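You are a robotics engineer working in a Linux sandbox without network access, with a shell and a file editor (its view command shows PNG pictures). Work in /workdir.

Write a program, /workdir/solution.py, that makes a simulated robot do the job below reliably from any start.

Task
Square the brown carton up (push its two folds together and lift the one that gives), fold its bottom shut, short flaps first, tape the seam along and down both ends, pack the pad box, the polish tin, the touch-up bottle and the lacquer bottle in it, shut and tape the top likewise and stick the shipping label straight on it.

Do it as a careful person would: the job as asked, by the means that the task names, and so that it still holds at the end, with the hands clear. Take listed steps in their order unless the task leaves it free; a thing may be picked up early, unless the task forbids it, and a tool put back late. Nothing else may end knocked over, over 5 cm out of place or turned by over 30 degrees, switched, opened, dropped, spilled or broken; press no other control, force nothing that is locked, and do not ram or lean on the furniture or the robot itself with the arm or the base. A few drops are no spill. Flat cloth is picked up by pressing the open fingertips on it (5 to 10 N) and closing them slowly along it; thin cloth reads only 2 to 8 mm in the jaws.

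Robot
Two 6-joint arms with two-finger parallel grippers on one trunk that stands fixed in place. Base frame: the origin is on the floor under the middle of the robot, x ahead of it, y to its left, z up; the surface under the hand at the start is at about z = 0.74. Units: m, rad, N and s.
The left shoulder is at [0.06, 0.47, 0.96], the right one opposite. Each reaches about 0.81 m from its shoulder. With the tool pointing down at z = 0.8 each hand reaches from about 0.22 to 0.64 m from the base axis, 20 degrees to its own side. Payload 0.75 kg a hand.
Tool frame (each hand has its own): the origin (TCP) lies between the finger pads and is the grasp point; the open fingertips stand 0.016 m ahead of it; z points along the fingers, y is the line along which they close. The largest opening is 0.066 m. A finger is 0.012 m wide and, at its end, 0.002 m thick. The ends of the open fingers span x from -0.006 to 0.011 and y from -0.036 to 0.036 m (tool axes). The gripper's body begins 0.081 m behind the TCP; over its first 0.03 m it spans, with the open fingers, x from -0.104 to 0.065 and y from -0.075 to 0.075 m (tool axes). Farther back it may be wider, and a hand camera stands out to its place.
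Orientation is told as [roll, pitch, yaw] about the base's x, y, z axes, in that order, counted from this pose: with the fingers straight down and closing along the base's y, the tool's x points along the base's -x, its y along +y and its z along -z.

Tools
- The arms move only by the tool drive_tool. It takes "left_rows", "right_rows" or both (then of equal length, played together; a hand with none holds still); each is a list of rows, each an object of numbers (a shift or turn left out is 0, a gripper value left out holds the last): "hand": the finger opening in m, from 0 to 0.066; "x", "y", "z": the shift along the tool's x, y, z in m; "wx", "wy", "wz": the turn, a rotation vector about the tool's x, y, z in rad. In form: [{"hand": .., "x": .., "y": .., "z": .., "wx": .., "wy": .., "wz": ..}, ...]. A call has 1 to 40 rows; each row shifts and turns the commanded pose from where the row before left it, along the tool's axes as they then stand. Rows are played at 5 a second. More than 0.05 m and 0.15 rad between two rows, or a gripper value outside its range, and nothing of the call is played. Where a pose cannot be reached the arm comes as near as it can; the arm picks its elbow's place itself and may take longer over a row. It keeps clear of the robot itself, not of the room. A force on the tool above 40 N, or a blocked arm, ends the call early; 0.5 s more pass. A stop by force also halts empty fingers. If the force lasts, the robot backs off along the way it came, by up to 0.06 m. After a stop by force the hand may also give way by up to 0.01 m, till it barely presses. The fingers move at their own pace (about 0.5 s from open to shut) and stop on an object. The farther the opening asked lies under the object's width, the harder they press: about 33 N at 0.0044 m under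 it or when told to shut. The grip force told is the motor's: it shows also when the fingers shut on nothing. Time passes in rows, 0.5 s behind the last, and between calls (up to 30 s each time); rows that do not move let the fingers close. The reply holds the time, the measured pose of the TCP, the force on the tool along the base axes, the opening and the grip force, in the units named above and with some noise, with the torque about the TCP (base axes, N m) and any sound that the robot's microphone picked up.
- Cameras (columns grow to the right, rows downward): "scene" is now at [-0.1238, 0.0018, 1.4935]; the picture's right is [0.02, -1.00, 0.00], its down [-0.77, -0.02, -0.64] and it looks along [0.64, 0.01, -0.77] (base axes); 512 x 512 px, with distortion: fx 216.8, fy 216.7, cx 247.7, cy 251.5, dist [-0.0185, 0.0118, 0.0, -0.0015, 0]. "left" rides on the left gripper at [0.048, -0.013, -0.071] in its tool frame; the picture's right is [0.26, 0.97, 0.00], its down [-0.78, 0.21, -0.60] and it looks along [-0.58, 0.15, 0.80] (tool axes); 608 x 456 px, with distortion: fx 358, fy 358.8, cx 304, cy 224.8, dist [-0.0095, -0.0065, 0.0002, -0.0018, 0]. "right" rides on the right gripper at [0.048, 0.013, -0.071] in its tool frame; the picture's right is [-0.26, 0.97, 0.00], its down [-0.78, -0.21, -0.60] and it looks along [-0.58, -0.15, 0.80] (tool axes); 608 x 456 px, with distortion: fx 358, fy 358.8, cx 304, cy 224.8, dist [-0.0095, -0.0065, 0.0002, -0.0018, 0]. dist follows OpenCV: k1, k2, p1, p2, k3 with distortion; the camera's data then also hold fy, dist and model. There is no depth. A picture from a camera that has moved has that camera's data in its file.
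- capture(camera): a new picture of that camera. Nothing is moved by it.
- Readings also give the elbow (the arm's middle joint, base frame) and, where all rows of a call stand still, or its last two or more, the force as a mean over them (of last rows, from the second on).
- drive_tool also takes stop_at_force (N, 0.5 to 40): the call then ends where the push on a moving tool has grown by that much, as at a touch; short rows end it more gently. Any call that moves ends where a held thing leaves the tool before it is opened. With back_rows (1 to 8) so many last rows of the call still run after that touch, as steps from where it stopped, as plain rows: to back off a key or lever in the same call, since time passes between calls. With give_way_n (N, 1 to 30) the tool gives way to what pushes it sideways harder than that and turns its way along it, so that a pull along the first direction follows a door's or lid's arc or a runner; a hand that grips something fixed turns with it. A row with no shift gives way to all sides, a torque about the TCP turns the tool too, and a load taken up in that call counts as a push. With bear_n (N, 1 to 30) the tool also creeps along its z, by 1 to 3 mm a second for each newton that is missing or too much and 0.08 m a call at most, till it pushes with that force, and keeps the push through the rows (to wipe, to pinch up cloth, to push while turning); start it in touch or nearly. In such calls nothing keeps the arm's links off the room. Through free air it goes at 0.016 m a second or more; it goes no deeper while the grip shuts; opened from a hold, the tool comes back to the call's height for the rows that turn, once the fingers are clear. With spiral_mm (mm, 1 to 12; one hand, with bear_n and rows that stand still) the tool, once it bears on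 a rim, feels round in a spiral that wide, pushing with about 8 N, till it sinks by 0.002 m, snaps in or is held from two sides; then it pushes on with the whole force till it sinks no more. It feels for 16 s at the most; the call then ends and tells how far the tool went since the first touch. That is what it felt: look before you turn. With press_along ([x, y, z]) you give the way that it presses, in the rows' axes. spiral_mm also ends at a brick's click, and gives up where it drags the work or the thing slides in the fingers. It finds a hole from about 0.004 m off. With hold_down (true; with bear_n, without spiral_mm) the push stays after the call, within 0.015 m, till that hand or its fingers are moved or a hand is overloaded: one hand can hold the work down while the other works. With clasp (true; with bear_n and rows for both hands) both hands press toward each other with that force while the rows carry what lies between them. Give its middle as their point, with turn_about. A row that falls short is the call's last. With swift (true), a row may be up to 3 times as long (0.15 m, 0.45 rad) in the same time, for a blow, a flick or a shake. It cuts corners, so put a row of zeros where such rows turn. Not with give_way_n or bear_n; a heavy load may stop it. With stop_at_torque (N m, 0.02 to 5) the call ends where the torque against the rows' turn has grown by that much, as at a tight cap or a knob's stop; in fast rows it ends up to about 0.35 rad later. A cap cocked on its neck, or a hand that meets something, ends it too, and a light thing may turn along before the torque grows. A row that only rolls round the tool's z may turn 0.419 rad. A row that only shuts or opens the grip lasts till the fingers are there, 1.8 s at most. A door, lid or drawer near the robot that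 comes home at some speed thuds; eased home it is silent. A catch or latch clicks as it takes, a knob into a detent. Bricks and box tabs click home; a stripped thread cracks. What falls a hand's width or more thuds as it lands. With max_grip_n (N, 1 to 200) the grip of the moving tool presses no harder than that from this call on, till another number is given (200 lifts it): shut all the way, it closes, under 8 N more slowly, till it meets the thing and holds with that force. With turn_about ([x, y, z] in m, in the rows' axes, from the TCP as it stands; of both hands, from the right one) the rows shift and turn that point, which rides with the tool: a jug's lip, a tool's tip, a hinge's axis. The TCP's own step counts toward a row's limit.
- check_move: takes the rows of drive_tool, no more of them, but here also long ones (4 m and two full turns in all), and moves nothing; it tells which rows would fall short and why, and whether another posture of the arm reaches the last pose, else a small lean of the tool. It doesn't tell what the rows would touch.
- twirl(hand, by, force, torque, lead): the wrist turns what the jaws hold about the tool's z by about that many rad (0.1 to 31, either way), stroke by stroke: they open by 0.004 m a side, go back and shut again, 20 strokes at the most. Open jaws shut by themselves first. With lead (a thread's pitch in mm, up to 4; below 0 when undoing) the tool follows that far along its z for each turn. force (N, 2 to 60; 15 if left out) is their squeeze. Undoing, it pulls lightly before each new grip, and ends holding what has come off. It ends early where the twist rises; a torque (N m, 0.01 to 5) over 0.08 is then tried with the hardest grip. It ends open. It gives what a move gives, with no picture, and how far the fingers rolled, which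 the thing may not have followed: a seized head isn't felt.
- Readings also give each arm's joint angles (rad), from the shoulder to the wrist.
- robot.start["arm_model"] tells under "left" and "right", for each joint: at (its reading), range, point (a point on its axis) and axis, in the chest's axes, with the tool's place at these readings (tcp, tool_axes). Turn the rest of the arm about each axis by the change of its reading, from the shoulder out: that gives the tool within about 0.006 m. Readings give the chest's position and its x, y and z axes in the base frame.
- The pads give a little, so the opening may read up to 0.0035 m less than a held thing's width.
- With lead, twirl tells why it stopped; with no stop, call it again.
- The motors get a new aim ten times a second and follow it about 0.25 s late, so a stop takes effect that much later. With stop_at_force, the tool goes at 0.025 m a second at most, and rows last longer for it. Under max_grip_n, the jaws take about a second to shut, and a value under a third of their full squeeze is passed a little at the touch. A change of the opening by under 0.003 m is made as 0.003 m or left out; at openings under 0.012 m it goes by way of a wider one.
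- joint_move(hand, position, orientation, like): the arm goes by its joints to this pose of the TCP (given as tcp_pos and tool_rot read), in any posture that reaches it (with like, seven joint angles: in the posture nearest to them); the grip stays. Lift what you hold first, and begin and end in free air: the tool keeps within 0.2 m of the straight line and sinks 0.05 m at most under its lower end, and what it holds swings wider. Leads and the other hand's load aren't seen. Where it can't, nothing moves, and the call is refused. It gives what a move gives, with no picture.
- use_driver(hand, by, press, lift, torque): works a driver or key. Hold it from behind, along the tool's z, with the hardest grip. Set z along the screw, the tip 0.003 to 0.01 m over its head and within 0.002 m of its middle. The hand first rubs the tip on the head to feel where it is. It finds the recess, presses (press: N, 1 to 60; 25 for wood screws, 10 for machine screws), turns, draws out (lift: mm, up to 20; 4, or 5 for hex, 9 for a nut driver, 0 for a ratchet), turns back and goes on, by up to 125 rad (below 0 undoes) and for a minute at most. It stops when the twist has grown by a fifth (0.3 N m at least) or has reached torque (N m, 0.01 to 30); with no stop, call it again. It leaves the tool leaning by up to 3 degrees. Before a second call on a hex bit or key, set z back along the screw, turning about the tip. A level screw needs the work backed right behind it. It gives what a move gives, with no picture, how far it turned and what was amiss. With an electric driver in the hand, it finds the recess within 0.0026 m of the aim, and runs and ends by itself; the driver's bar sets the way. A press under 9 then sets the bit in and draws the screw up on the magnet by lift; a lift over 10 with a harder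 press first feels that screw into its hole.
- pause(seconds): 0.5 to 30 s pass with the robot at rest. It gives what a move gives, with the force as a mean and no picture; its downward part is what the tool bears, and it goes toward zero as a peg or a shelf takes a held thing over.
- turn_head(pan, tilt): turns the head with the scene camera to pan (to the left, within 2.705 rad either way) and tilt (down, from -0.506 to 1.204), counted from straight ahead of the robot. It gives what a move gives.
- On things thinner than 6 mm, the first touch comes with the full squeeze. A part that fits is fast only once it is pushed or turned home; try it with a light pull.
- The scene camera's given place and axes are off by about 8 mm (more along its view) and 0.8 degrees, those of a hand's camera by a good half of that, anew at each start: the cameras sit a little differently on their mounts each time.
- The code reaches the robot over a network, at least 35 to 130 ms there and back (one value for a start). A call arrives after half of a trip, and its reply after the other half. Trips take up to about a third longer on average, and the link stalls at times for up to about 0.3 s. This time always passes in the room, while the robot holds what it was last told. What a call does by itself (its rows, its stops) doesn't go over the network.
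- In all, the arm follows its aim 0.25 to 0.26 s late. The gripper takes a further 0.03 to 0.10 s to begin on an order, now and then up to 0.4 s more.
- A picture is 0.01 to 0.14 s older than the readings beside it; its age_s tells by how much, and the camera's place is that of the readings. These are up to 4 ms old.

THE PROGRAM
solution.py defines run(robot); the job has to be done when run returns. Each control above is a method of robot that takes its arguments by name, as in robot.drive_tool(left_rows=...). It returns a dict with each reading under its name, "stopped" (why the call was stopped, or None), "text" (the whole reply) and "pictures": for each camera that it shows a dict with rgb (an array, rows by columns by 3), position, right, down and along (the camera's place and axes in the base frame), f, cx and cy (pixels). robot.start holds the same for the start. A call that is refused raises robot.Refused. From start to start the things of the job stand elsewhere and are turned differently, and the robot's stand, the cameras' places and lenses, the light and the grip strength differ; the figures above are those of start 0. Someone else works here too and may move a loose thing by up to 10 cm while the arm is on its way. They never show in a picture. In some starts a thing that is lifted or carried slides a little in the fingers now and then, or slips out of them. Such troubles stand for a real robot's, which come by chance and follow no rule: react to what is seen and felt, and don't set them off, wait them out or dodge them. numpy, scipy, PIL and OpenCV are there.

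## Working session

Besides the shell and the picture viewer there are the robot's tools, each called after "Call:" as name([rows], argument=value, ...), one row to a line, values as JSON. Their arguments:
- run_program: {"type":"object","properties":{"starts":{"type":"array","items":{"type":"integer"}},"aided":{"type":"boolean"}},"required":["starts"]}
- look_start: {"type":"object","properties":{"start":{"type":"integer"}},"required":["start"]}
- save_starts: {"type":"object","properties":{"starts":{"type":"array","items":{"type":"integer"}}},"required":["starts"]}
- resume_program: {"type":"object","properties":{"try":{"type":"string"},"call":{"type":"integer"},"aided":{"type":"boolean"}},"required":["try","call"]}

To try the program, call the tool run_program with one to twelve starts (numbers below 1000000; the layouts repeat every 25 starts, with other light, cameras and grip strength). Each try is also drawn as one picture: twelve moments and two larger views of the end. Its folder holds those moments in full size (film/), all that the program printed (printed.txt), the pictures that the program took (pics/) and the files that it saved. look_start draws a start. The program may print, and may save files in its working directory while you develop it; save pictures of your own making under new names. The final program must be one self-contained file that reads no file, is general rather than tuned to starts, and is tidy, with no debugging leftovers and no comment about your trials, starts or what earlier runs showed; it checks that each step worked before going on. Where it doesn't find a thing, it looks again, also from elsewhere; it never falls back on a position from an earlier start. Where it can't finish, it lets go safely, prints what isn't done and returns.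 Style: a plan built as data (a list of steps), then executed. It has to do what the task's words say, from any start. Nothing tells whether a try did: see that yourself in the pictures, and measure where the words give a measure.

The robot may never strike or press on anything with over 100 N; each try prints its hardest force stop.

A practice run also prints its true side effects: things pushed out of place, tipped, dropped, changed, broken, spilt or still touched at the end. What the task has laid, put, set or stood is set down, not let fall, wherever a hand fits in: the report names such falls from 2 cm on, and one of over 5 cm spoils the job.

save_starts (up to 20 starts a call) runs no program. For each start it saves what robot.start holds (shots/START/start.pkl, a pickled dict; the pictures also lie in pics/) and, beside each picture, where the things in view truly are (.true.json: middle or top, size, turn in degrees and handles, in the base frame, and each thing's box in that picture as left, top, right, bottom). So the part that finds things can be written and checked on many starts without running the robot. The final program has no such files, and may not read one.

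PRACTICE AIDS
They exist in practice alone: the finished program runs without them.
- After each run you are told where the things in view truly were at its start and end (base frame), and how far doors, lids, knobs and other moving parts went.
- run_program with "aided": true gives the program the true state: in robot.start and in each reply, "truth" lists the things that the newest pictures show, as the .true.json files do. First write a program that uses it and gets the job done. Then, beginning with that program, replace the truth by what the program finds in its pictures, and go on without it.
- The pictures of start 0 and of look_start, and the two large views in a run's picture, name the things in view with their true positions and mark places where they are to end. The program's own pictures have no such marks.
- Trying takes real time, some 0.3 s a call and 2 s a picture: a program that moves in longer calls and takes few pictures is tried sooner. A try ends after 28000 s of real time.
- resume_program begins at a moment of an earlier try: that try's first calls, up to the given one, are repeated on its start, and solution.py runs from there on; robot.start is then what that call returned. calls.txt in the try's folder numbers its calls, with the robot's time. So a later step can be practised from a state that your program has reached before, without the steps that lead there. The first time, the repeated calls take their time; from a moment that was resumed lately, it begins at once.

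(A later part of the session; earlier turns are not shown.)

```bash
cd /workdir && cat src/c_things.py src/i_plan.py
```

```text
# ---------------------------------------------------------------- what the things look like

LENGTH, WIDTH, HEIGHT, FLAP, CARD = 0.2, 0.14, 0.101, 0.07, 0.003
LABEL_LENGTH, LABEL_WIDTH, LABEL_HEIGHT = 0.09, 0.076, 0.815


def carton_shape(opened, upper=(0, 0, 0, 0), lower=0):
    """The carton about the middle of its upper rim, with x along its long walls.

    Its corners stand at the angle `opened`. The upper flaps, from the one at +x round to the one at -y, are folded in
    by the angles `upper`, and all lower flaps by `lower`.
    """
    long_wall, end_wall = vec(LENGTH, 0, 0), heading(opened) * WIDTH
    corners = [(x * long_wall + y * end_wall) / 2 for x, y in ((1, -1), (1, 1), (-1, 1), (-1, -1), (1, -1))]
    shape = []
    for first, second, angle, drop in zip(corners, corners[1:], upper, (CARD, 0, CARD, 0)):
        along, width = unit(second - first), norm(second - first)
        wall = Frame(first, np.c_[along, np.cross(UP, along), UP])
        shape += placed(wall, [cuboid('card', (-0.001, width + 0.001), (-CARD, 0), (drop - HEIGHT, -drop))])
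        for z, tilt, reach in ((-drop, -angle, 0.0715), (drop - HEIGHT, lower, -0.0715)):
            hinge = wall * Frame(UP * z, turn_about((1, 0, 0), tilt))
            shape += placed(hinge, [cuboid('card', (0.0025, width - 0.0025), (-CARD, 0), (0, reach))])
    return shape


def lying_shape(opened):
    """The carton on its side, about the middle of the wall that it lies on; y points to the left fold."""
    middle = vec(0, -WIDTH / 2 * cos(opened), CARD + WIDTH / 2 * sin(opened))
    return placed(Frame(middle - vec(HEIGHT / 2, 0, 0), np.array([[0, 0, -1], [-1, 0, 0], [0, 1, 0]])), carton_shape(opened))


def bottle_shape(colour):
    return [drum(colour, ((0, 0.0135), (0.002, 0.0148), (0.0105, 0.0148))),
            drum('dark', ((0.0105, 0.0148), (0.0315, 0.0148))),
            drum(colour, ((0.0315, 0.0148), (0.05, 0.0148), (0.057, 0.0112))),
            drum('dark', ((0.057, 0.0108), (0.073, 0.0108)))]


def gun_shape():
    """About the roller, with x away from the handle, y toward the roll and z up as the gun lies."""
    handle = [(x, 0.0316 + y, z) for x in (-0.2945, -0.165) for wide, high in ((0.011, 0.0118), (0.0073, 0.0155))
              for y in (-wide, wide) for z in (-high, high)]
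    return [Part('red', np.array(handle)), drum('amber', ((-0.024, 0.0546), (0.024, 0.0546)), *ROLL[:2]),
            drum('red', ((0.0235, 0.0378),), *ROLL[:2])]


def label_shape():
    """About its middle, with x along its length, from the end that stands over the feeder's edge."""
    return [cuboid('paper', (-LABEL_LENGTH / 2, LABEL_LENGTH / 2), (-LABEL_WIDTH / 2, LABEL_WIDTH / 2), (0,))]


# A thing shows as a patch of `colour` and `size` at `spot`. Its frame lies at the height `z`, turned by one of `turns`,
# and it takes up `spans`. A good's frame lies in the middle of its underside.
Thing = namedtuple('Thing', 'name shape colour spot size z turns spans')


def upright(name, shape, colour, length, width, height):
    return Thing(name, shape, colour, UP * 0.6 * height, (length + width) / 2, TABLE, range(0, 180, 10 if length > width else 180),
                 [((-length / 2, length / 2), (-width / 2, width / 2), (0, height))])


def is_round(thing):
    return len(thing.turns) == 1


ROLL = vec(-0.1047, 0.0597, 0.024)
SLITS = [cuboid('dark', (way * 0.056, way * 0.114), (-0.0427, -0.0373), (0.0113,)) for way in (-1, 1)]
PEEL_BAR = [cuboid('paper', (-0.021, -0.014), (-0.05, 0.05), (0,))]
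FLAT = Thing('carton', lying_shape(2) + SLITS, 'card', vec(0, -0.07, 0.01), 0.25, TABLE, range(-60, 61, 5), None)
GUN = Thing('tape gun', gun_shape(), 'red', ROLL, 0.07, TABLE + 0.029, range(-60, 61, 5),
            [((-0.185, 0.013), (-0.013, 0.114), (-0.029, 0.029)), ((-0.296, -0.16), (0.02, 0.043), (-0.029, 0.016))])
LABEL = Thing('label', label_shape() + PEEL_BAR, 'paper', ZERO, 0.08, LABEL_HEIGHT, range(-70, 71, 7),
              [((-0.02, 0.101), (-0.06, 0.06), (TABLE - LABEL_HEIGHT, 0)), ((-0.045, 0), (-0.038, 0.038), (-0.003, 0))])
PAD_BOX = upright('pad box', [cuboid('yellow', (-0.035, 0.035), (-0.021, 0.021), (0, 0.028))], 'yellow', 0.07, 0.042, 0.028)
TIN = upright('polish tin', [drum('teal', ((0, 0.0258), (0.0255, 0.0258)))], 'teal', 0.052, 0.052, 0.026)
TOUCH_UP = upright('touch-up bottle', bottle_shape('red'), 'red', 0.03, 0.03, 0.074)
LACQUER = upright('lacquer bottle', bottle_shape('white'), 'white', 0.03, 0.03, 0.074)
GOODS = (PAD_BOX, TIN, TOUCH_UP, LACQUER)
BOTTLES = (TOUCH_UP, LACQUER)
TOPPLED = Frame(vec(-0.037, 0, 0.0148), turn_about((0, 1, 0), 90))      # a bottle's frame as it lies on its side
FLAT_HEIGHT = 0.012


# ---------------------------------------------------------------- finding things

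class Job:
    """The robot, and what it knows of the things on the table."""

    def __init__(self, robot):
        self.body = Body(robot)
        self.eyes = Eyes(self.body)
        self.attempt = 0                # how often the step in hand has been tried before
        self.places = {}                # name: the frame in which a loose thing was last seen or set down
        self.sure = set()               # the names of those that are taken to be there still
        self.held = {}                  # side: the thing in that hand, and the tool in the thing's frame
        self.gun_home = None            # where the tape gun is to go back to
        self.pinch = None               # the pitch and skew with which the label is held
        self.table_errors = dict.fromkeys(SIDES, 0.0)       # how much too high each hand finds the table beside it
        self.carton = None              # the carton's frame
        self.shape = None               # its shape as last seen
        self.stands = False
        self.opened = 2                 # the angle of its corners
        self.flaps = vec(0, 0, 0, 0)    # how far its upper flaps are folded in
        self.lower = 0                  # and its lower ones

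    def note(self, thing, frame):
        self.places[thing.name] = frame
        self.sure.add(thing.name)
        self.body.things[thing.name] = [block(frame, *span) for span in thing.spans]

    def note_backdrop(self, x):
        """Nothing is known of what stands beyond the things of the job, so the arms keep out of there."""
        self.body.things['backdrop'] = [block(Frame(vec(x, 0, TABLE), turn_about((0, 1, 0), 22)), (0, 0.3), (-1, 1), (0, 0.3))]

    def is_on_carton(self, point):
        """Whether a good at this place stands on the carton while that is still flat."""
        ball = vec(*point[:2], TABLE, 0.001)
        return self.opened == 2 and gaps_to_blocks(ball[None], self.body.things['carton']).min() < 0

    def footing(self, thing, point):
        """A level frame at this place, at the height that the thing has there."""
        return level(*point[:2], thing.z + FLAT_HEIGHT * (thing in GOODS and self.is_on_carton(point)), 0)


def hunt(job, thing, views):
    """The places where the views may show a thing, the likeliest first.

    Round things are tried all over the table, the others round the patches of their colour, and so are fallen bottles.
    """
    def is_free(point, margin):
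        return (0.2 < point[0] < 0.8 and abs(point[1]) < 0.8
                and not (taken and gaps_to_blocks(np.r_[point, margin][None], taken).min() < 0))

    def patches(colour, size, height, count):
        each_view = ([p for p in blobs(view, colour, size, thing.z + height) if is_free(p, 0)] for view in views)
        return [p for some in each_view for p in some[:count]]

    def tried(rest, seeds, radius, turns):
        shape, step = placed(rest, thing.shape), 0.002 + 0.03 * thing.size
        results = (seek(views, shape, job.footing(thing, seed), radius, step, turns) for seed in seeds)
        return [(score, frame * rest) for score, frame in results]

    passable = {thing.name, 'backdrop', 'unknown'} | ({'carton'} if job.opened == 2 and thing.name in job.places else set())
    taken = [b for name, blocks in job.body.things.items() if name not in passable for b in blocks]
    if is_round(thing):
        options = tried(BASE, itertools.product(np.arange(0.23, 0.8, 0.06), np.arange(-0.75, 0.76, 0.06)), 0.032, thing.turns)
    else:
        options = tried(Frame(-thing.spot * (1, 1, 0), np.eye(3)), patches(thing.colour, thing.size, thing.spot[2], 4),
                        0.012 + 0.3 * thing.size, thing.turns)
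    if thing in BOTTLES and thing.name in job.places:
        seeds = [p for colour in (thing.colour, 'dark') for p in patches(colour, 0.02, TOPPLED.p[2], 6)]
        options += tried(TOPPLED, seeds, 0.036, range(0, 360, 12))
    found = []
    for score, frame in sorted(options, key=lambda option: -option[0]):
        spot = frame.at(*thing.spot)
        if score > 0.2 and is_free(spot, 0.008) and all(norm(spot - f.at(*thing.spot)) > 0.028 for f in found):
            found.append(frame)
    return found


def measure(thing, views, guess, radius, turns=(0,)):
    """A thing's place at a guess or within `radius` of it, if the views bear it out; else None."""
    def fitted(near):
        result = fit(views, lambda v: (placed(near.moved(v[:3], v[3]), shape), [view.frame for view in views]),
                     np.zeros(4), (0.006, 0.006, 0.002, 8 if has_yaw else 0.01), (0.006, 0.003, 0.002))
        x, y, _, angle = result.values
        return result.support * (result.seen > 25), near.moved((x, y, 0), angle) * centring

    centring, has_yaw = Frame(-thing.spot, np.eye(3)), not (is_round(thing) and guess.is_upright)
    shape, centre = placed(centring, thing.shape), guess * centring.inverse
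    _, best = seek(views, shape, centre, radius, max(radius / 12, 0.002), turns if has_yaw else (0,))
    support, frame = max(fitted(centre), fitted(best), key=lambda option: option[0])
    return frame if support > 0.45 else None


def views_of(job, spot, distance):
    """Two pictures of a place, from either side, by the hand that is nearer to it."""
    side = 'left' if spot[1] > 0 else 'right'
    outward = unit((spot - SHOULDER[side]) * (1, 1, 0))
    if abs(job.body.arms[OTHER[side]].way.p[1] - spot[1]) < 0.3:
        job.body.rest(OTHER[side])
    return [job.eyes.peer(side, spot, yawed(angle) @ outward * 0.7 - UP, distance) for angle in (-35, 35)]


def inspect(job, thing, guess):
    """Looks at a supposed place from near by; returns the thing's place, or None."""
    views = views_of(job, guess.at(*thing.spot), 0.2 + thing.size)
    if thing in GOODS and guess.is_upright:
        return measure(thing, views, job.footing(thing, guess.p), 0.035, thing.turns)
    return measure(thing, views, guess, 0.035, range(-21, 22, 3))


def overviews(job):
    """Ever new pictures of the table, from the head and from both hands."""
    eyes = job.eyes
    for x, y in ((0.53, 0.14), (0.42, 0.45), (0.4, 0.1)):
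        job.body.rest(*SIDES)
        views = [eyes.snap('scene')]
        eyes.go({side: eyes.near_stance(side, vec(x, -y * INWARD[side], TABLE), vec(x - 0.05, 0.3 * INWARD[side], -1), 0.45)
                 for side in SIDES})
        yield views + [eyes.snap(side) for side in SIDES]


def guesses(job, thing):
    if last := job.places.get(thing.name):
        yield last
        yield from hunt(job, thing, views_of(job, last.at(*thing.spot), 0.38))[:2]
    for views in overviews(job):
        yield from hunt(job, thing, views)[:3]


def locate(job, thing):
    """Makes sure of where a thing is: first where it was last, then wherever something like it shows; else None."""
    job.sure.discard(thing.name)
    for guess in guesses(job, thing):
        if frame := inspect(job, thing, guess):
            job.note(thing, frame)
            return frame
    return None


def find(job, thing):
    frame = locate(job, thing)
    require(frame, f'the {thing.name} is not to be seen')
    return frame


def is_near(frame, goal, distance, angle):
    return norm((frame.p - goal.p)[:2]) < distance and math.degrees(norm(turn_between(frame.R, goal.R))) < angle


def confirm(job, thing, side):
    """A last look from the hand that is about to take a thing, or has just left it."""
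    job.sure.discard(thing.name)
    last = job.places[thing.name]
    frame = measure(thing, [job.eyes.snap(side)], last, 0.04, range(-18, 19, 6))
    require(frame and is_near(frame, last, 0.012, 10), f'the {thing.name} is not where it was')
    job.note(thing, frame)
    return frame


def forget_held(job, side):
    """Takes a hand to be empty; what it held may lie anywhere under it."""
    thing, hold = job.held.pop(side)
    job.body.arms[side].load = EMPTY
    if thing in GOODS:
        job.places[thing.name] = job.footing(thing, (job.body.tool(side) * hold.inverse).p)
    if thing is not LABEL:
        job.note(thing, job.places[thing.name])
    job.sure.discard(thing.name)


def watch(job, target):
    """Pictures of the carton from the head and from both hands."""
    eyes = job.eyes
    eyes.go({side: eyes.near_stance(side, target, vec(0.35, 0.7 * INWARD[side], -1), 0.36) for side in SIDES})
    return [eyes.snap(camera) for camera in ('scene', *SIDES)]


def look_at_carton(job, shape_for, guesses, spread):
    """Measures the carton's place and the numbers that `shape_for` takes, which it returns.

    It goes by the first of the guesses at them, and tries the others and a wider search only where that fails.
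    """
    def attempt(values, radius, turns):
        _, near = seek(views, shape_for(*values), frame, radius, max(radius / 12, 0.004), turns)
        result = fit(views, lambda v: (placed(near * level(*v[:2], 0, v[2]), shape_for(*v[3:])), [view.frame for view in views]),
                     (0, 0, 0, *values), (0.01, 0.01, 6, *spread), (0.025, 0.015, 0.008, 0.004, 0.003))
        return result, near * level(*result.values[:2], 0, result.values[2])

    frame, guess = job.carton, guesses[0]
    for _ in range(3):
        views = watch(job, frame.place(corners_of(shape_for(*guess)).mean(0)))
        fits = [attempt(guess, 0.02, range(-12, 13, 4))]
        if fits[0][0].support < 0.77:
            fits += [attempt(other, 0.13, range(-48, 49, 6)) for other in guesses]
        best, found = max(fits, key=lambda option: (option[0].support - 0.45) * option[0].seen)
        moved, frame, guess = norm(found.p - frame.p), found, best.values[3:]
        if best.support > 0.55 and moved < 0.04:
            job.carton, job.shape = frame, shape_for(*guess)
            return guess
    raise Failure('the carton is not as it should be')


def confirm_carton(job, *sides):
    """Makes sure, by the head's camera and those of these hands, that the carton has stayed where it was."""
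    views = [job.eyes.snap(camera) for camera in ('scene', *sides) if camera not in job.held]
    result = fit(views, lambda v: (placed(job.carton * level(*v[:2], 0, v[2]), job.shape), [view.frame for view in views]),
                 ZERO, (0.01, 0.01, 5), (0.015, 0.008, 0.004))
    require(result.support > 0.35 and norm(result.values * (1, 1, 0.002)) < 0.012, 'the carton has been moved')


def approach_carton(job, pose, *runs, sides=SIDES):
    """Brings the hands to where these runs of keys begin."""
    job.body.approach(sides, pose, *runs)
    confirm_carton(job, *sides)


# A place for the carton. It gives way to the right, by up to `give`, till the ball `elbow_room` in its frame is free.
Site = namedtuple('Site', 'frame elbow_room give')


def place_at(job, site):
    others = job.body.things.get(GUN.name, []) + job.body.things[LABEL.name]
    for shift in np.arange(0, site.give, 0.005):
        frame = Frame(site.frame.p - (0, shift, 0), site.frame.R)
        if gaps_to_blocks(np.r_[frame.at(*site.elbow_room[:3]), site.elbow_room[3]][None], others).min() > 0:
            break
    return frame


def find_flat(job):
    for pan, tilt in ((0, 0.9), (0.5, 0.9), (-0.5, 0.9), (0, 0.6)):
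        job.body.order('turn_head', pan=pan, tilt=tilt)
        view = job.eyes.snap('scene')
        for guess in hunt(job, FLAT, [view])[:1]:
            return view, guess
    raise Failure('the carton is not to be seen')


def calibrate(job):
    """Finds the flat carton, and learns from it how far the arms' and the cameras' readings are off."""
    body, eyes = job.body, job.eyes
    body.things['unknown'] = [block(BASE, (0.1, 1), (-1, 1), (TABLE, TABLE + 0.08))]
    body.rest(*SIDES)
    view, guess = find_flat(job)
    job.note_backdrop(guess.p[0] + 0.34)
    views = [view]
    for side in SIDES:
        views += eyes.circle(side, guess.at(*FLAT.spot), 12)
        body.rest(side)
    frame, support = eyes.calibrate(views, FLAT.shape, guess)
    require(support > 0.7, 'the pictures of the flat carton do not agree')
    job.carton, job.shape = frame, FLAT.shape
    note_lying(job)


def is_calibrated(job):
    return job.carton is not None


def survey(job):
    """Finds all other things: roughly from afar, so that the arms keep clear of them, and then from near by."""
    views = next(overviews(job))
    for thing in (GUN, LABEL, *GOODS):
        for guess in hunt(job, thing, views)[:1]:
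            job.note(thing, guess)
    job.sure.clear()
    job.note_backdrop(0.8)
    for thing in (LABEL, GUN, *sorted(GOODS, key=lambda g: -job.places.get(g.name, BASE).p[1])):
        job.note_backdrop(max([job.places.get(LABEL.name, job.carton).p[0] + 0.12]
                              + [job.places[g.name].p[0] + 0.045 for g in GOODS if g.name in job.places]))
        find(job, thing)
    del job.body.things['unknown']


def has_surveyed(job):
    return 'unknown' not in job.body.things


# ---------------------------------------------------------------- the plan

# A step's action is tried till its check finds the work done.
Step = namedtuple('Step', 'text action check tries', defaults=(4,))


def spreading(end, site, flare):
    return Step(f"spread the {end}'s long flaps", partial(flare_long_flaps, site=site, flare=flare),
                partial(are_long_flaps_out, flare=flare))


def shutting(end, site):
    return [Step(f"fold the {end}'s short flaps", partial(fold_short_flaps, site=site), are_short_flaps_down),
            Step(f"fold the {end}'s long flaps", partial(fold_long_flaps, site=site), are_long_flaps_down),
            Step(f'tape the {end}', partial(tape_seam, site=site), is_taped)]


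def packing(good, berth):
    return Step(f'pack the {good.name}', partial(pack, good=good, berth=berth), partial(is_packed, good=good))


def clear_hands(job):
    job.body.rest(*SIDES)


def are_hands_clear(job):
    return all(job.body.tool(side).p[2] > TABLE + 0.25 for side in SIDES)


PLAN = [
    Step('find the carton and calibrate on it', calibrate, is_calibrated),
    Step('find the other things', survey, has_surveyed),
    Step('set the goods aside', set_goods_aside, are_goods_aside, tries=8),
    Step('square the carton up', square_carton, is_square, tries=9),
    Step('stand it up', stand_carton_up, is_standing),
    spreading('bottom', BOTTOM_SITE, SLIGHT_FLARE),
    *shutting('bottom', BOTTOM_SITE),
    Step('turn it over', turn_box_over, is_turned),
    spreading('top', TOP_SITE, WIDE_FLARE),
    packing(PAD_BOX, Berth(0.038, 0, 0.0075, 0, [(20, -0.02), (17, -0.023), (23, -0.018)])),
    packing(TIN, Berth(-0.036, 0, 0.0075, 0, [(-5,), (0,)])),
    packing(TOUCH_UP, Berth(-0.004, 0.043, 0.005, 90, [(15,), (10,)])),
    packing(LACQUER, Berth(-0.004, -0.043, 0.005, -90, [(5,), (10,)])),
    *shutting('top', TOP_SITE),
    Step('stick the label on', stick_label, is_labelled),
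    Step('put the tape gun back', return_gun, is_gun_back),
    Step('take the hands away', clear_hands, are_hands_clear),
]


def way_out(job, side):
    """The way that takes a hand back along its fingers, or the tape gun's roller up and off the carton's end."""
    tool = job.body.tool(side)
    back = -0.03 * tool.R[:, 2]
    if side in job.held and job.held[side][0] is GUN:
        along = job.carton.local(tool.place(job.body.arms[side].load.point))[0]
        back = job.carton.R[:, 0] * np.sign(along) * 0.025 * (abs(along) > LENGTH / 2 - 0.015)
    return Way(tool.p + back + UP * 0.02, tool.R)


def let_go(job):
    """Takes both hands off whatever they touch, and puts down a good or the gun."""
    body = job.body
    body.anchor()
    for side in SIDES:
        if side not in job.held:
            if body.opening(side) > 0.008:
                body.grip(side, min(WIDE, body.opening(side) + 0.012), max_grip_n=200)
        elif job.held[side][0] is not LABEL:
            body.grip(side, 0.0)
            if body.opening(side) < 0.008:
                forget_held(job, side)
    touching = [side for side, arm in body.arms.items() if body.room(side, arm.q)[:-1].min() < 0.02]
    if touching:
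        body.glide({side: Way(*body.tool(side)) for side in touching})
        body.glide({side: way_out(job, side) for side in touching}, step=0.008)
    for side, (thing, _) in list(job.held.items()):
        if thing is GUN:
            body.rest('right')
            put_gun_back(job)
        elif thing is not LABEL:
            set_good(job, side, job.places[thing.name], 0.06)


def give_up(job):
    if 'left' in job.held and job.held['left'][0] is LABEL:
        put_label_back(job)
    clear_hands(job)


def guarded(job, text, function):
    """The function's result; or None, with the hands made free, where it meets with trouble."""
    try:
        return function(job)
    except Failure as trouble:
        print(f'Trying to {text}: {trouble}.')
    for _ in range(3):
        try:
            let_go(job)
            break
        except Failure as trouble:
            print(f'Letting go: {trouble}.')
    return None


def carry_out(job, step):
    for job.attempt in range(step.tries):
        guarded(job, step.text, step.action)
        verdicts = (guarded(job, step.text, step.check) for _ in range(3))
        done = next((verdict for verdict in verdicts if verdict is not None), None)
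        if done or done is None:
            return done
    return False


def run(robot):
    job = Job(robot)
    for number, step in enumerate(PLAN):
        if not carry_out(job, step):
            guarded(job, 'take the hands away', give_up)
            print('Not done:', '; '.join(later.text for later in PLAN[number:]))
            return
    print('The carton is packed, taped and labelled.')
```

```bash
cd /workdir && cat src/d_flat.py src/e_box.py
```

```text
# ---------------------------------------------------------------- the flat carton
# Its frame lies on the table under the middle of its lowest wall, with x along the folds and y toward the left fold.

SQUARING_SITE = Site(level(0.36, -0.04, TABLE, 0), (0.05, 0.24, 0.03, 0.06), 0.06)
CRACKING_HEIGHTS = -0.0012, -0.0025, 0.0003       # of the right fingertip over the fold's hinge, to be tried in turn


def note_lying(job):
    shift = WIDTH * cos(job.opened)
    job.body.things['carton'] = [block(job.carton, (-HEIGHT / 2 - FLAP, HEIGHT / 2 + FLAP),
                                       (-LENGTH / 2 - max(shift, 0) - CARD, LENGTH / 2 - min(shift, 0) + CARD),
                                       (0, WIDTH * sin(job.opened) + 2 * CARD))]


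def look_at_lying(job):
    job.opened, = look_at_carton(job, lying_shape, [[job.opened], [2], [14], [30], [50], [70], [90]], [12])
    job.opened = job.opened if job.opened > 6 else 2
    note_lying(job)


def drag_pose(start):
    """The open fingertips on top of the flat carton; they turn along with it."""
    def pose(side, x, y, yaw, height, push):
        flat = level(x, y, TABLE, yaw)
        spot = flat.at(0.02, 0.025, 0.008 + height) if side == 'left' else flat.at(0, -0.17, 0.011 + height)
        toward = INWARD[side] * heading(90 + yaw - 0.7 * max(start.yaw, 0))
        return fingertips_at(spot, leaning(toward, 20), TIP_FRONT, WIDE, -UP * push)
    return pose


def drag_carton(job, distance, angle):
    """Draws the lying carton, pressed flat, to where both hands can work on it."""
    goal = place_at(job, SQUARING_SITE)
    for _ in range(3):
        if is_near(job.carton, goal, distance, angle):
            return
        here, there = (vec(*frame.p[:2], frame.yaw) for frame in (job.carton, goal))
        there[:2] += unit((there - here)[:2]) * 0.008       # the hands lag
        high = 0.04 + WIDTH * sin(job.opened)
        keys = [(*here, high, 0), (*here, 0.01, 0), (*here, 0, 0), (*here, 0, 7),
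                (*there, 0, 7), (*there, 0, 0), (*there, 0.01, 0), (*there, high, 0)]
        pose = drag_pose(job.carton)
        approach_carton(job, pose, keys)
        job.body.sweep(SIDES, pose, keys)
        job.carton = goal
        note_lying(job)
        look_at_lying(job)
    require(is_near(job.carton, goal, 2 * distance, 2 * angle), 'the carton does not come along')


def left_stop(flat, lift, angle, gap, push, down):
    """The left hand's open fingertips on the table, along the left fold; the hand leans away as the wall rises."""
    lean, inward = np.interp(angle, (35, 70, 91), (10, 45, 53)), -flat.R[:, 1]
    point = flat.at(0, LENGTH / 2 + CARD + gap, lift + 0.012 * sin(lean))
    return fingertips_at(point, leaning(inward, lean), TIP_BACK, WIDE, inward * push - UP * down)


def right_hook(flat, lift, angle, outside, tilt, opening, push, down):
    """The right hand's outer fingertip, at `outside` and `lift` from the right fold's hinge."""
    R = flat.R @ turn_about((1, 0, 0), tilt) @ HAND_DOWN
    point = flat.at(0, -LENGTH / 2 - WIDTH * cos(angle) - outside, CARD + WIDTH * sin(angle) + lift)
    return fingertips_at(point + R[:, 1] * opening / 2, R, opening=opening, force=flat.R[:, 1] * push - UP * down)


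def cracking_pose(flat, errors, height):
    """The hands either side of the flat carton, the right fingertip at `height` over the hinge.

    The carton is opened by `angle`. The hands stand off by `gap` and `rise`, and push with `share` of their force.
    """
    def pose(side, angle, gap, rise, share):
        push, lift = share * np.interp(angle, (2, 10, 20, 35), (22, 22, 16, 11)), rise + errors[side]
        if side == 'left':
            return left_stop(flat, lift, angle, gap, push, 2 * min(push, 4))
        return right_hook(flat, lift + height, angle, gap + CARD, 22, 0.05, push, share * min(angle / 8, 1.5))
    return pose


def opening_pose(flat, errors):
    """The right hand's outer finger hooked under the lifted fold; near square, its inner one bears on the top wall."""
    def pose(side, angle, gap, rise, share):
        def by_angle(*values):
            return np.interp(angle, (10, 20, 45, 65, 80, 90, 105, 120, 135), values)

        push, lift = share * by_angle(12, 10, 6, 4.5, 3, 2, 1, 0, 0), rise + errors[side]
        if side == 'left':
            return left_stop(flat, lift, angle, gap, push, 0.7 * push)
        outside, tilt = by_angle(2, 2, 2.4, 2, 2, 3, 5.5, 8.5, 11) / 1000, by_angle(22, 20, 16, 13, 11, 11, 11, 11, 11)
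        opening, down = 0.048 + outside, share * by_angle(0, 1, 1.5, 3, 13, 16, 15, 9, 5)
        return right_hook(flat, lift + CARD - opening * sin(11), angle, gap + outside, tilt, opening, push, down)
    return pose


def feel_table(job, pose):
    """Sets both hands' fingertips on the table beside the folds, to learn how high each hand finds it."""
    def lowered(side, height):
        way = pose(side, 2, 0.015, 0, 0)
        tips = way.p + [(x, y * way.opening / 2, TIP) for x in (TIP_BACK, TIP_FRONT) for y in (-1, 1)] @ way.R.T
        return raised(way, TABLE + height - tips[:, 2].min())

    body = job.body
    body.sweep(SIDES, lowered, [(0.01,), (-0.004,)], step=0.003)
    job.table_errors.update({side: body.miss(side)[2] - 0.004 for side in SIDES})
    body.sweep(SIDES, lowered, [(-0.004,), (0.008,)], step=0.003)


def come_to_folds(job, pose, angle, last):
    body = job.body
    approach_carton(job, pose, [(angle, 0.015, 0.06, 0), (angle, 0, 0, 0), (last, 0, 0, 0)])
    body.sweep(SIDES, pose, [(angle, 0.015, 0.06, 0), (angle, 0.015, 0.012, 0)])
    body.settle(*SIDES)


def push_folds(body, pose, angle):
    for gap in (0.012, 0):
        body.glide({side: pose(side, angle, gap, 0.002 * (side == 'left'), 0) for side in SIDES}, step=0.003)
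    body.sweep(SIDES, pose, [(angle, 0, 0, 0), (angle, 0, 0, 0.1), (angle, 0, 0, 1)])


def crack_carton(job, height):
    """Pushes the folds together hard and lifts the right one a little, so that it stays off the table."""
    body, pose = job.body, cracking_pose(job.carton, job.table_errors, height)
    come_to_folds(job, pose, 2, 32)
    feel_table(job, pose)
    push_folds(body, pose, 2)
    body.sweep(SIDES, pose, [(2, 0, 0, 1), (10, 0, 0, 1)], step=0.003)
    body.sweep(SIDES, pose, [(10, 0, 0, 1), (32, 0, 0, 1)], step=0.006)
    body.wait(5)
    body.sweep(SIDES, pose, [(32, 0, 0, 1), (20, 0, 0, 0.3), (9, 0.001, 0, 0), (9, 0.02, 0.008, 0), (9, 0.02, 0.06, 0)], step=0.007)
    job.opened = 14
    note_lying(job)


def open_carton(job):
    """Lifts the right fold over and holds it beyond square, so that the carton springs back to square."""
    body, errors, angle = job.body, dict(job.table_errors), job.opened
    pose, upright = opening_pose(job.carton, errors), (91, 0, 0, 1)
    come_to_folds(job, pose, angle, 91)
    push_folds(body, pose, angle)
    body.sweep(SIDES, pose, [(angle, 0, 0, 1), upright], step=0.006)
    errors['right'] += np.clip(body.miss('right')[2], -0.004, 0.004)        # so that it bears as hard as it is meant to
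    body.sweep(['right'], pose, [upright, upright])
    body.wait(3)
    body.sweep(['left'], pose, [upright, (91, 0, 0, 0), (91, 0.012, 0.02, 0), (91, 0.05, 0.075, 0), (91, 0.12, 0.1, 0)],
               step=0.015)
    body.sweep(['right'], pose, [upright, (135, 0, 0, 1)], step=0.007)
    body.wait(25)
    body.sweep(['right'], pose, [(135, 0, 0, 1), (105, 0, 0, 0.6), (92, 0, 0.002, 0), (85, 0.008, 0.02, 0), (85, 0.03, 0.06, 0)],
               step=0.007)
    job.opened = 90
    note_lying(job)


def square_carton(job):
    if job.opened < 60:
        drag_carton(job, *((0.028, 9) if job.attempt else (0.014, 5)))
    if job.opened == 2:
        crack_carton(job, CRACKING_HEIGHTS[job.attempt % len(CRACKING_HEIGHTS)])
        look_at_lying(job)
        require(job.opened > 2, 'the fold does not give')
    open_carton(job)


def is_square(job):
    look(job)
    return job.opened > 78


def stand_carton_up(job):
    """Rolls the squared carton onto its top flaps."""
    start = job.carton * level(0, -WIDTH / 2 * cos(job.opened), 0, 90)
    x, y, _ = place_at(job, SQUARING_SITE).p
    end = x + 0.027, y, 0.86, 90, 100
    roll_box(job, (*start.p[:2], 0.84, start.yaw, 10), end, 0.93)
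    job.carton, job.stands = level(x + 0.004, y, TABLE + HEIGHT + FLAP + 0.0005, 90), True
    set_box_down(job, end, 0.93)


def is_standing(job):
    look(job)
    return job.stands


# ---------------------------------------------------------------- the standing carton
# Its frame lies in the middle of its upper rim, with x along the seam.

BOTTOM_SITE = Site(level(0.345, 0.015, TABLE, 41), (0.15, 0, 0.12, 0.04), 0.015)     # to fold and tape its bottom
TURNING_SITE = Site(level(0.36, -0.04, TABLE, 90), (0.245, -0.05, 0.03, 0.06), 0.06)   # to turn it over
TOP_SITE = Site(level(0.35, 0.003, TABLE, 42), (0.16, 0, 0.075, 0.045), 0.04)         # to pack, fold and tape its top
LABEL_SITE = Site(level(0.37, -0.07, TABLE, 90), (0.14, -0.1, 0.075, 0.1), 0.08)      # to label it
CLASP = 5                               # the force that it is lifted with
SLIGHT_FLARE, WIDE_FLARE = -28, -45     # the long flaps' angles that let a hand in to the short flaps, and to the floor


def note_standing(job):
    flare = max(0, *(-FLAP * sin(angle) for angle in job.flaps[1::2]))
    job.body.things['carton'] = [block(job.carton, (-LENGTH / 2 - CARD, LENGTH / 2 + CARD),
                                       (-WIDTH / 2 - CARD - flare, WIDTH / 2 + CARD + flare),
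                                       (TABLE - job.carton.p[2], max(CARD, *(FLAP * cos(angle) for angle in job.flaps))))]


def look_at_standing(job):
    def shape_for(opened, *flaps):
        return carton_shape(opened, flaps, job.lower)

    stages = ((0, 0), (0, -45), (90, -45), (90, 0), (90, 45), (90, 90))
    guesses = [(job.opened, *job.flaps)] + [(90, *stage, *stage) for stage in stages]
    job.opened, *flaps = look_at_carton(job, shape_for, guesses, (6, 15, 20, 15, 20))
    job.flaps = vec(*flaps)
    note_standing(job)


def look(job):
    (look_at_standing if job.stands else look_at_lying)(job)


def cage_pose(leans, play):
    """The open fingers either side of one of two opposite corners."""
    def pose(side, x, y, z, yaw, lift, gap):
        box, sign = level(x, y, z, yaw), -INWARD[side]
        on_end = box.at(sign * (LENGTH / 2 + CARD + play), sign * (WIDTH / 2 + CARD - 0.028), lift - 0.0185)
        on_side = box.at(sign * (LENGTH / 2 + CARD - 0.046), sign * (WIDTH / 2 + CARD + 0.0025), lift - 0.0185)
        inward = np.cross(UP, unit(on_side - on_end))
        return fingertips_at((on_end + on_side) / 2 - inward * gap, leaning(inward, leans[side]), TIP_BACK, norm(on_side - on_end))
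    return pose


def cage_lean(arm, keys):
    """The lean nearest to the usual one with which an arm can go through these keys, clear of the robot's deck."""
    def merit(lean):
        ways = ways_through(arm.side, cage_pose({arm.side: lean}, 0), keys)
        start, least = best_start(arm.side, ways)
        gaps = [gaps_to_blocks(arm.balls(q), FIXTURES[1:2])[0] for q in trace(arm.side, ways, start)[::4]] if least > 0 else [0]
        return min(least, 0.15) + 15 * min(*gaps, 0.005)
    return max((35, 30, 40, 25, 45, 20), key=merit)


def slide_box(job, site, distance, angle):
    """Slides and turns the standing carton to a place, caged between the hands by two corners."""
    goal = place_at(job, site)
    for _ in range(3):
        start = job.carton
        if is_near(start, goal, distance, angle):
            return
        here, beyond = (*start.p, start.yaw), np.clip(goal.yaw - start.yaw, -4, 3.5)        # it lags in the cage
        there = (*goal.p[:2], start.p[2], goal.yaw + beyond)
        after = (*there[:3], goal.yaw)
        keys = [(*here, 0.03, 0.05), (*here, 0, 0.02), (*here, 0, 0), (*there, 0, 0),
                (*after, 0, 0), (*after, 0, 0.02), (*after, 0.03, 0.05)]
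        play = 0 if job.lower else 0.0025       # with both ends open it must not be squeezed
        pose = cage_pose({side: cage_lean(arm, keys) for side, arm in job.body.arms.items()}, play)
        approach_carton(job, pose, keys)
        job.body.sweep(SIDES, pose, keys, step=0.009)
        job.carton = level(*after)
        note_standing(job)
        look_at_standing(job)
    require(is_near(job.carton, goal, 2 * distance, 2 * angle), 'the carton does not come along')


def clasp_way(side, x, y, z, yaw, roll, gap, force):
    """The open fingertips flat on one end wall; at roll 0 the hand's bulky side is up."""
    axis = heading(yaw)
    inward, across = INWARD[side] * axis, turn_about(axis, roll) @ -UP
    tilt = np.interp(roll, (0, 180), (8, -8))
    R = axes_from(inward * cos(tilt) + across * sin(tilt), across)
    point = vec(x, y, z) - inward * (LENGTH / 2 + CARD + gap + 0.006 * abs(sin(tilt)))
    return fingertips_at(point, R, opening=WIDE, force=inward * force)


def clasping_keys(place, height):
    """From beside the carton till it hangs between the hands; `place` is the point between them, its yaw and their roll."""
    x, y, z, yaw, roll = place
    return [(x, y, z + 0.03, yaw, roll, 0.035, 0), (*place, 0.013, 0), (*place, 0.004, 0), (*place, 0, 0),
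            (*place, 0, CLASP / 2), (*place, 0, CLASP), (x, y, height, yaw, roll, 0, CLASP)]


def roll_box(job, start, end, height):
    """Clasps the carton by its end walls, lifts it and rolls it over."""
    lift, lower = clasping_keys(start, height), clasping_keys(end, height)[::-1]
    approach_carton(job, clasp_way, lift, lower)
    job.body.sweep(SIDES, clasp_way, lift)
    job.body.sweep(SIDES, clasp_way, [lift[-1], lower[0]], step=0.011)


def set_box_down(job, end, height):
    """Lowers the clasped carton. Where it has slid or rolled between the fingers, the hands make up for that."""
    def slipped(across, up, angle, back=0.0):
        return placed(axis * Frame(ZERO, turn_about((1, 0, 0), back)) * Frame(vec(0, across, up), turn_about((1, 0, 0), angle)), shape)

    def rolling(back):
        return [(x, y, height, yaw, roll + angle, 0, CLASP) for angle in (0, back)]

    def can_roll(back):
        keys = rolling(1.1 * back) + clasping_keys((x, y, z, yaw, roll + 1.1 * back), height)[::-1]
        return all(trace(side, ways_through(side, clasp_way, keys), arm.q) for side, arm in job.body.arms.items())

    x, y, z, yaw, roll = end
    axis, views = level(x, y, height, yaw), [job.eyes.snap(camera) for camera in ('scene', *SIDES)]
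    shape = placed(level(x, y, z, yaw).inverse * job.carton, carton_shape(job.opened, job.flaps, job.lower))
    slip = max((fit(views, lambda v: (slipped(*v), [view.frame for view in views]), (0, 0, angle), (0.01, 0.01, 10),
                    (0.025, 0.015, 0.008, 0.004)) for angle in (0, -20, 20)), key=lambda result: result.support)
    if slip.support > 0.55 and norm(slip.values * (1, 1, 0.001)) > 0.01:
        back = next(filter(can_roll, np.linspace(-slip.values[2], 0, 6)), 0)
        job.body.sweep(SIDES, clasp_way, rolling(back))
        end = x, y, height + TABLE + 0.001 - corners_of(slipped(*slip.values, back))[:, 2].min(), yaw, roll + back
    note_standing(job)
    job.body.sweep(SIDES, clasp_way, clasping_keys(end, height)[::-1], step=0.007)


def turn_box_over(job):
    """Rolls the carton from its top flaps onto its taped bottom."""
    slide_box(job, TURNING_SITE, 0.015, 6)
    x, y, _ = place_at(job, TURNING_SITE).p
    end = x, y, 0.8115, 90, 0
    roll_box(job, (*job.carton.p[:2], 0.843, job.carton.yaw, 180), end, 0.882)
    job.carton = level(x, y, TABLE + HEIGHT + 0.0015, 90)
    job.opened, job.flaps, job.lower = 180 - job.opened, vec(0, 0, 0, 0), 90
    set_box_down(job, end, 0.882)


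def is_turned(job):
    look(job)
    return job.lower == 90


def flap_way(hinge, out, R, opening, angle, radius, gap, push, face=1):
    """The fingertips on a flap that is folded in by `angle`: on its outer face (1) or its inner (-1)."""
    along = UP * cos(angle) - out * sin(angle)
    normal = face * (out * cos(angle) + UP * sin(angle))
    point = hinge + along * radius + normal * (CARD * (face > 0) + gap + 0.006 * abs(normal @ R[:, 0]))
    return fingertips_at(point, R, opening=opening, force=-normal * push)


def short_flap_pose(box, across):
    """A hand that stands `across` the flap grips it with its outer finger's pad; one that does not fits into the carton."""
    def pose(side, angle, radius, gap, push):
        out, opening = -INWARD[side] * box.R[:, 0], 0.03 * across
        R = leaning(out, -np.interp(angle, (70, 110), (20, 12)) - 15 * across) @ yawed(90 * across)
        way = flap_way(box.p + out * LENGTH / 2 - UP * CARD, out, R, opening, angle, radius, gap, push)
        return way._replace(p=way.p - np.sign(R[:, 1] @ out) * R[:, 1] * opening / 2)
    return pose


def long_flap_pose(box, face=1):
    def pose(side, angle, radius, gap, push):
        out = -INWARD[side] * box.R[:, 1]
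        R = leaning(-out, np.interp(angle, (-50, 0, 25), (8, 20, 45)) if face > 0 else np.interp(angle, (-75, -45), (25, 38)))
        return flap_way(box.p + out * WIDTH / 2, out, R, WIDE, angle, radius, gap, push, face)
    return pose


def bend_flaps(job, pose, near, bend, seconds, away):
    """Both hands come near a pair of flaps, bend them, hold them so and leave them."""
    body = job.body
    bend, away = near[-1:] + bend, bend[-1:] + away
    approach_carton(job, pose, near, bend, away)
    body.sweep(SIDES, pose, near)
    body.settle(*SIDES)
    body.sweep(SIDES, pose, bend, step=0.004)
    body.wait(seconds)
    body.sweep(SIDES, pose, away, step=0.006)


def flare_long_flaps(job, site, flare):
    """Bends both long flaps outward, so that they spring back to about `flare` and a hand fits between them.

    The sides of the slanted fingers wedge the flaps' edges apart, which keeps the light carton in the middle.
    """
    def key(angle):
        return angle, *(np.interp(angle, (-77, -48, 0), values) for values in ((0.038, 0.048, 0.055), (0, 0, 0.006), (5.5, 3, 1)))

    slide_box(job, site, *((0.015, 6) if job.flaps[1::2].min() < -15 else (0.008, 3.5)))
    start = max(job.flaps[1::2].max(), 0)
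    bend_flaps(job, long_flap_pose(job.carton, face=-1), near=[(start, 0.1, 0.02, 0), (start, 0.055, 0.02, 0)],
               bend=[(start, 0.055, 0.008, 0), *map(key, np.linspace(-15, 1.7 * flare, 5))], seconds=6,
               away=[(flare, 0.048, 0, 0), (flare + 15, 0.055, 0.015, 0), (flare + 15, 0.09, 0.025, 0)])
    job.flaps[1::2] = flare
    note_standing(job)


def are_long_flaps_out(job, flare):
    look(job)
    return job.flaps[1::2].max() < 0.6 * flare


def fold_short_flaps(job, site):
    """Folds both short flaps down, then far in, and holds them so that they spring back to about level.

    The first push is made with the pads, as the open carton would buckle between slippery fingers.
    """
    slide_box(job, site, 0.015, 6)
    if job.flaps[::2].min() < 25:
        bend_flaps(job, short_flap_pose(job.carton, across=True), near=[(0, 0.09, 0.02, 0), (0, 0.06, 0.008, 0)],
                   bend=[(5, 0.06, 0, 0), (45, 0.058, 0, 2), (90, 0.055, 0, 3)], seconds=5,
                   away=[(60, 0.056, 0, 0), (30, 0.058, 0.004, 0), (20, 0.07, 0.025, 0)])
        job.flaps[::2] = 48
        look(job)
    start = np.clip(job.flaps[::2].min(), 0, 70)
    bend_flaps(job, short_flap_pose(job.carton, across=False), near=[(start, 0.06, 0.04, 0), (start, 0.053, 0.01, 0)],
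               bend=[(start, 0.053, 0, 0), (90, 0.05, 0, 2.5), (149, 0.047, 0, 6)], seconds=30,
               away=[(120, 0.047, 0.002, 1), (80, 0.047, 0.004, 0), (60, 0.047, 0.02, 0), (30, 0.06, 0.04, 0)])
    job.flaps[::2] = 90


def are_short_flaps_down(job):
    look(job)
    return job.flaps[::2].min() > 70


def fold_long_flaps(job, site):
    """Folds both long flaps down; they spring back half way.

    While they lean outward, upright fingers push their edges: a push on their faces would lift the carton.
    """
    if job.attempt and job.flaps[1::2].max() < 25:      # the short flaps may be in their way
        for action in (partial(flare_long_flaps, flare=SLIGHT_FLARE), fold_short_flaps):
            action(job, site)
            look(job)
    slide_box(job, site, 0.015, 6)
    start = job.flaps[1::2].min()
    near = ([(start, 0.095, 0.02, 0), (start - 15, 0.075, 0.01, 0), (start + 10, 0.045, 0, 2)] if start < 0
            else [(start, 0.06, 0.04, 0), (start, 0.045, 0.012, 0), (start, 0.045, 0, 0)])
    bend = [key for key in ((-35, 0.045, 0, 2), (0, 0.043, 0, 5), (30, 0.045, 0, 7), (90, 0.045, 0, 7)) if key[0] > near[2][0]]
    bend_flaps(job, long_flap_pose(job.carton), near[:2], near[2:] + bend, seconds=8,
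               away=[(45, 0.045, 0, 0), (30, 0.045, 0, 0), (30, 0.06, 0.03, 0)])
    job.flaps[1::2] = 50


def are_long_flaps_down(job):
    look(job)
    return job.flaps[1::2].min() > 35
```

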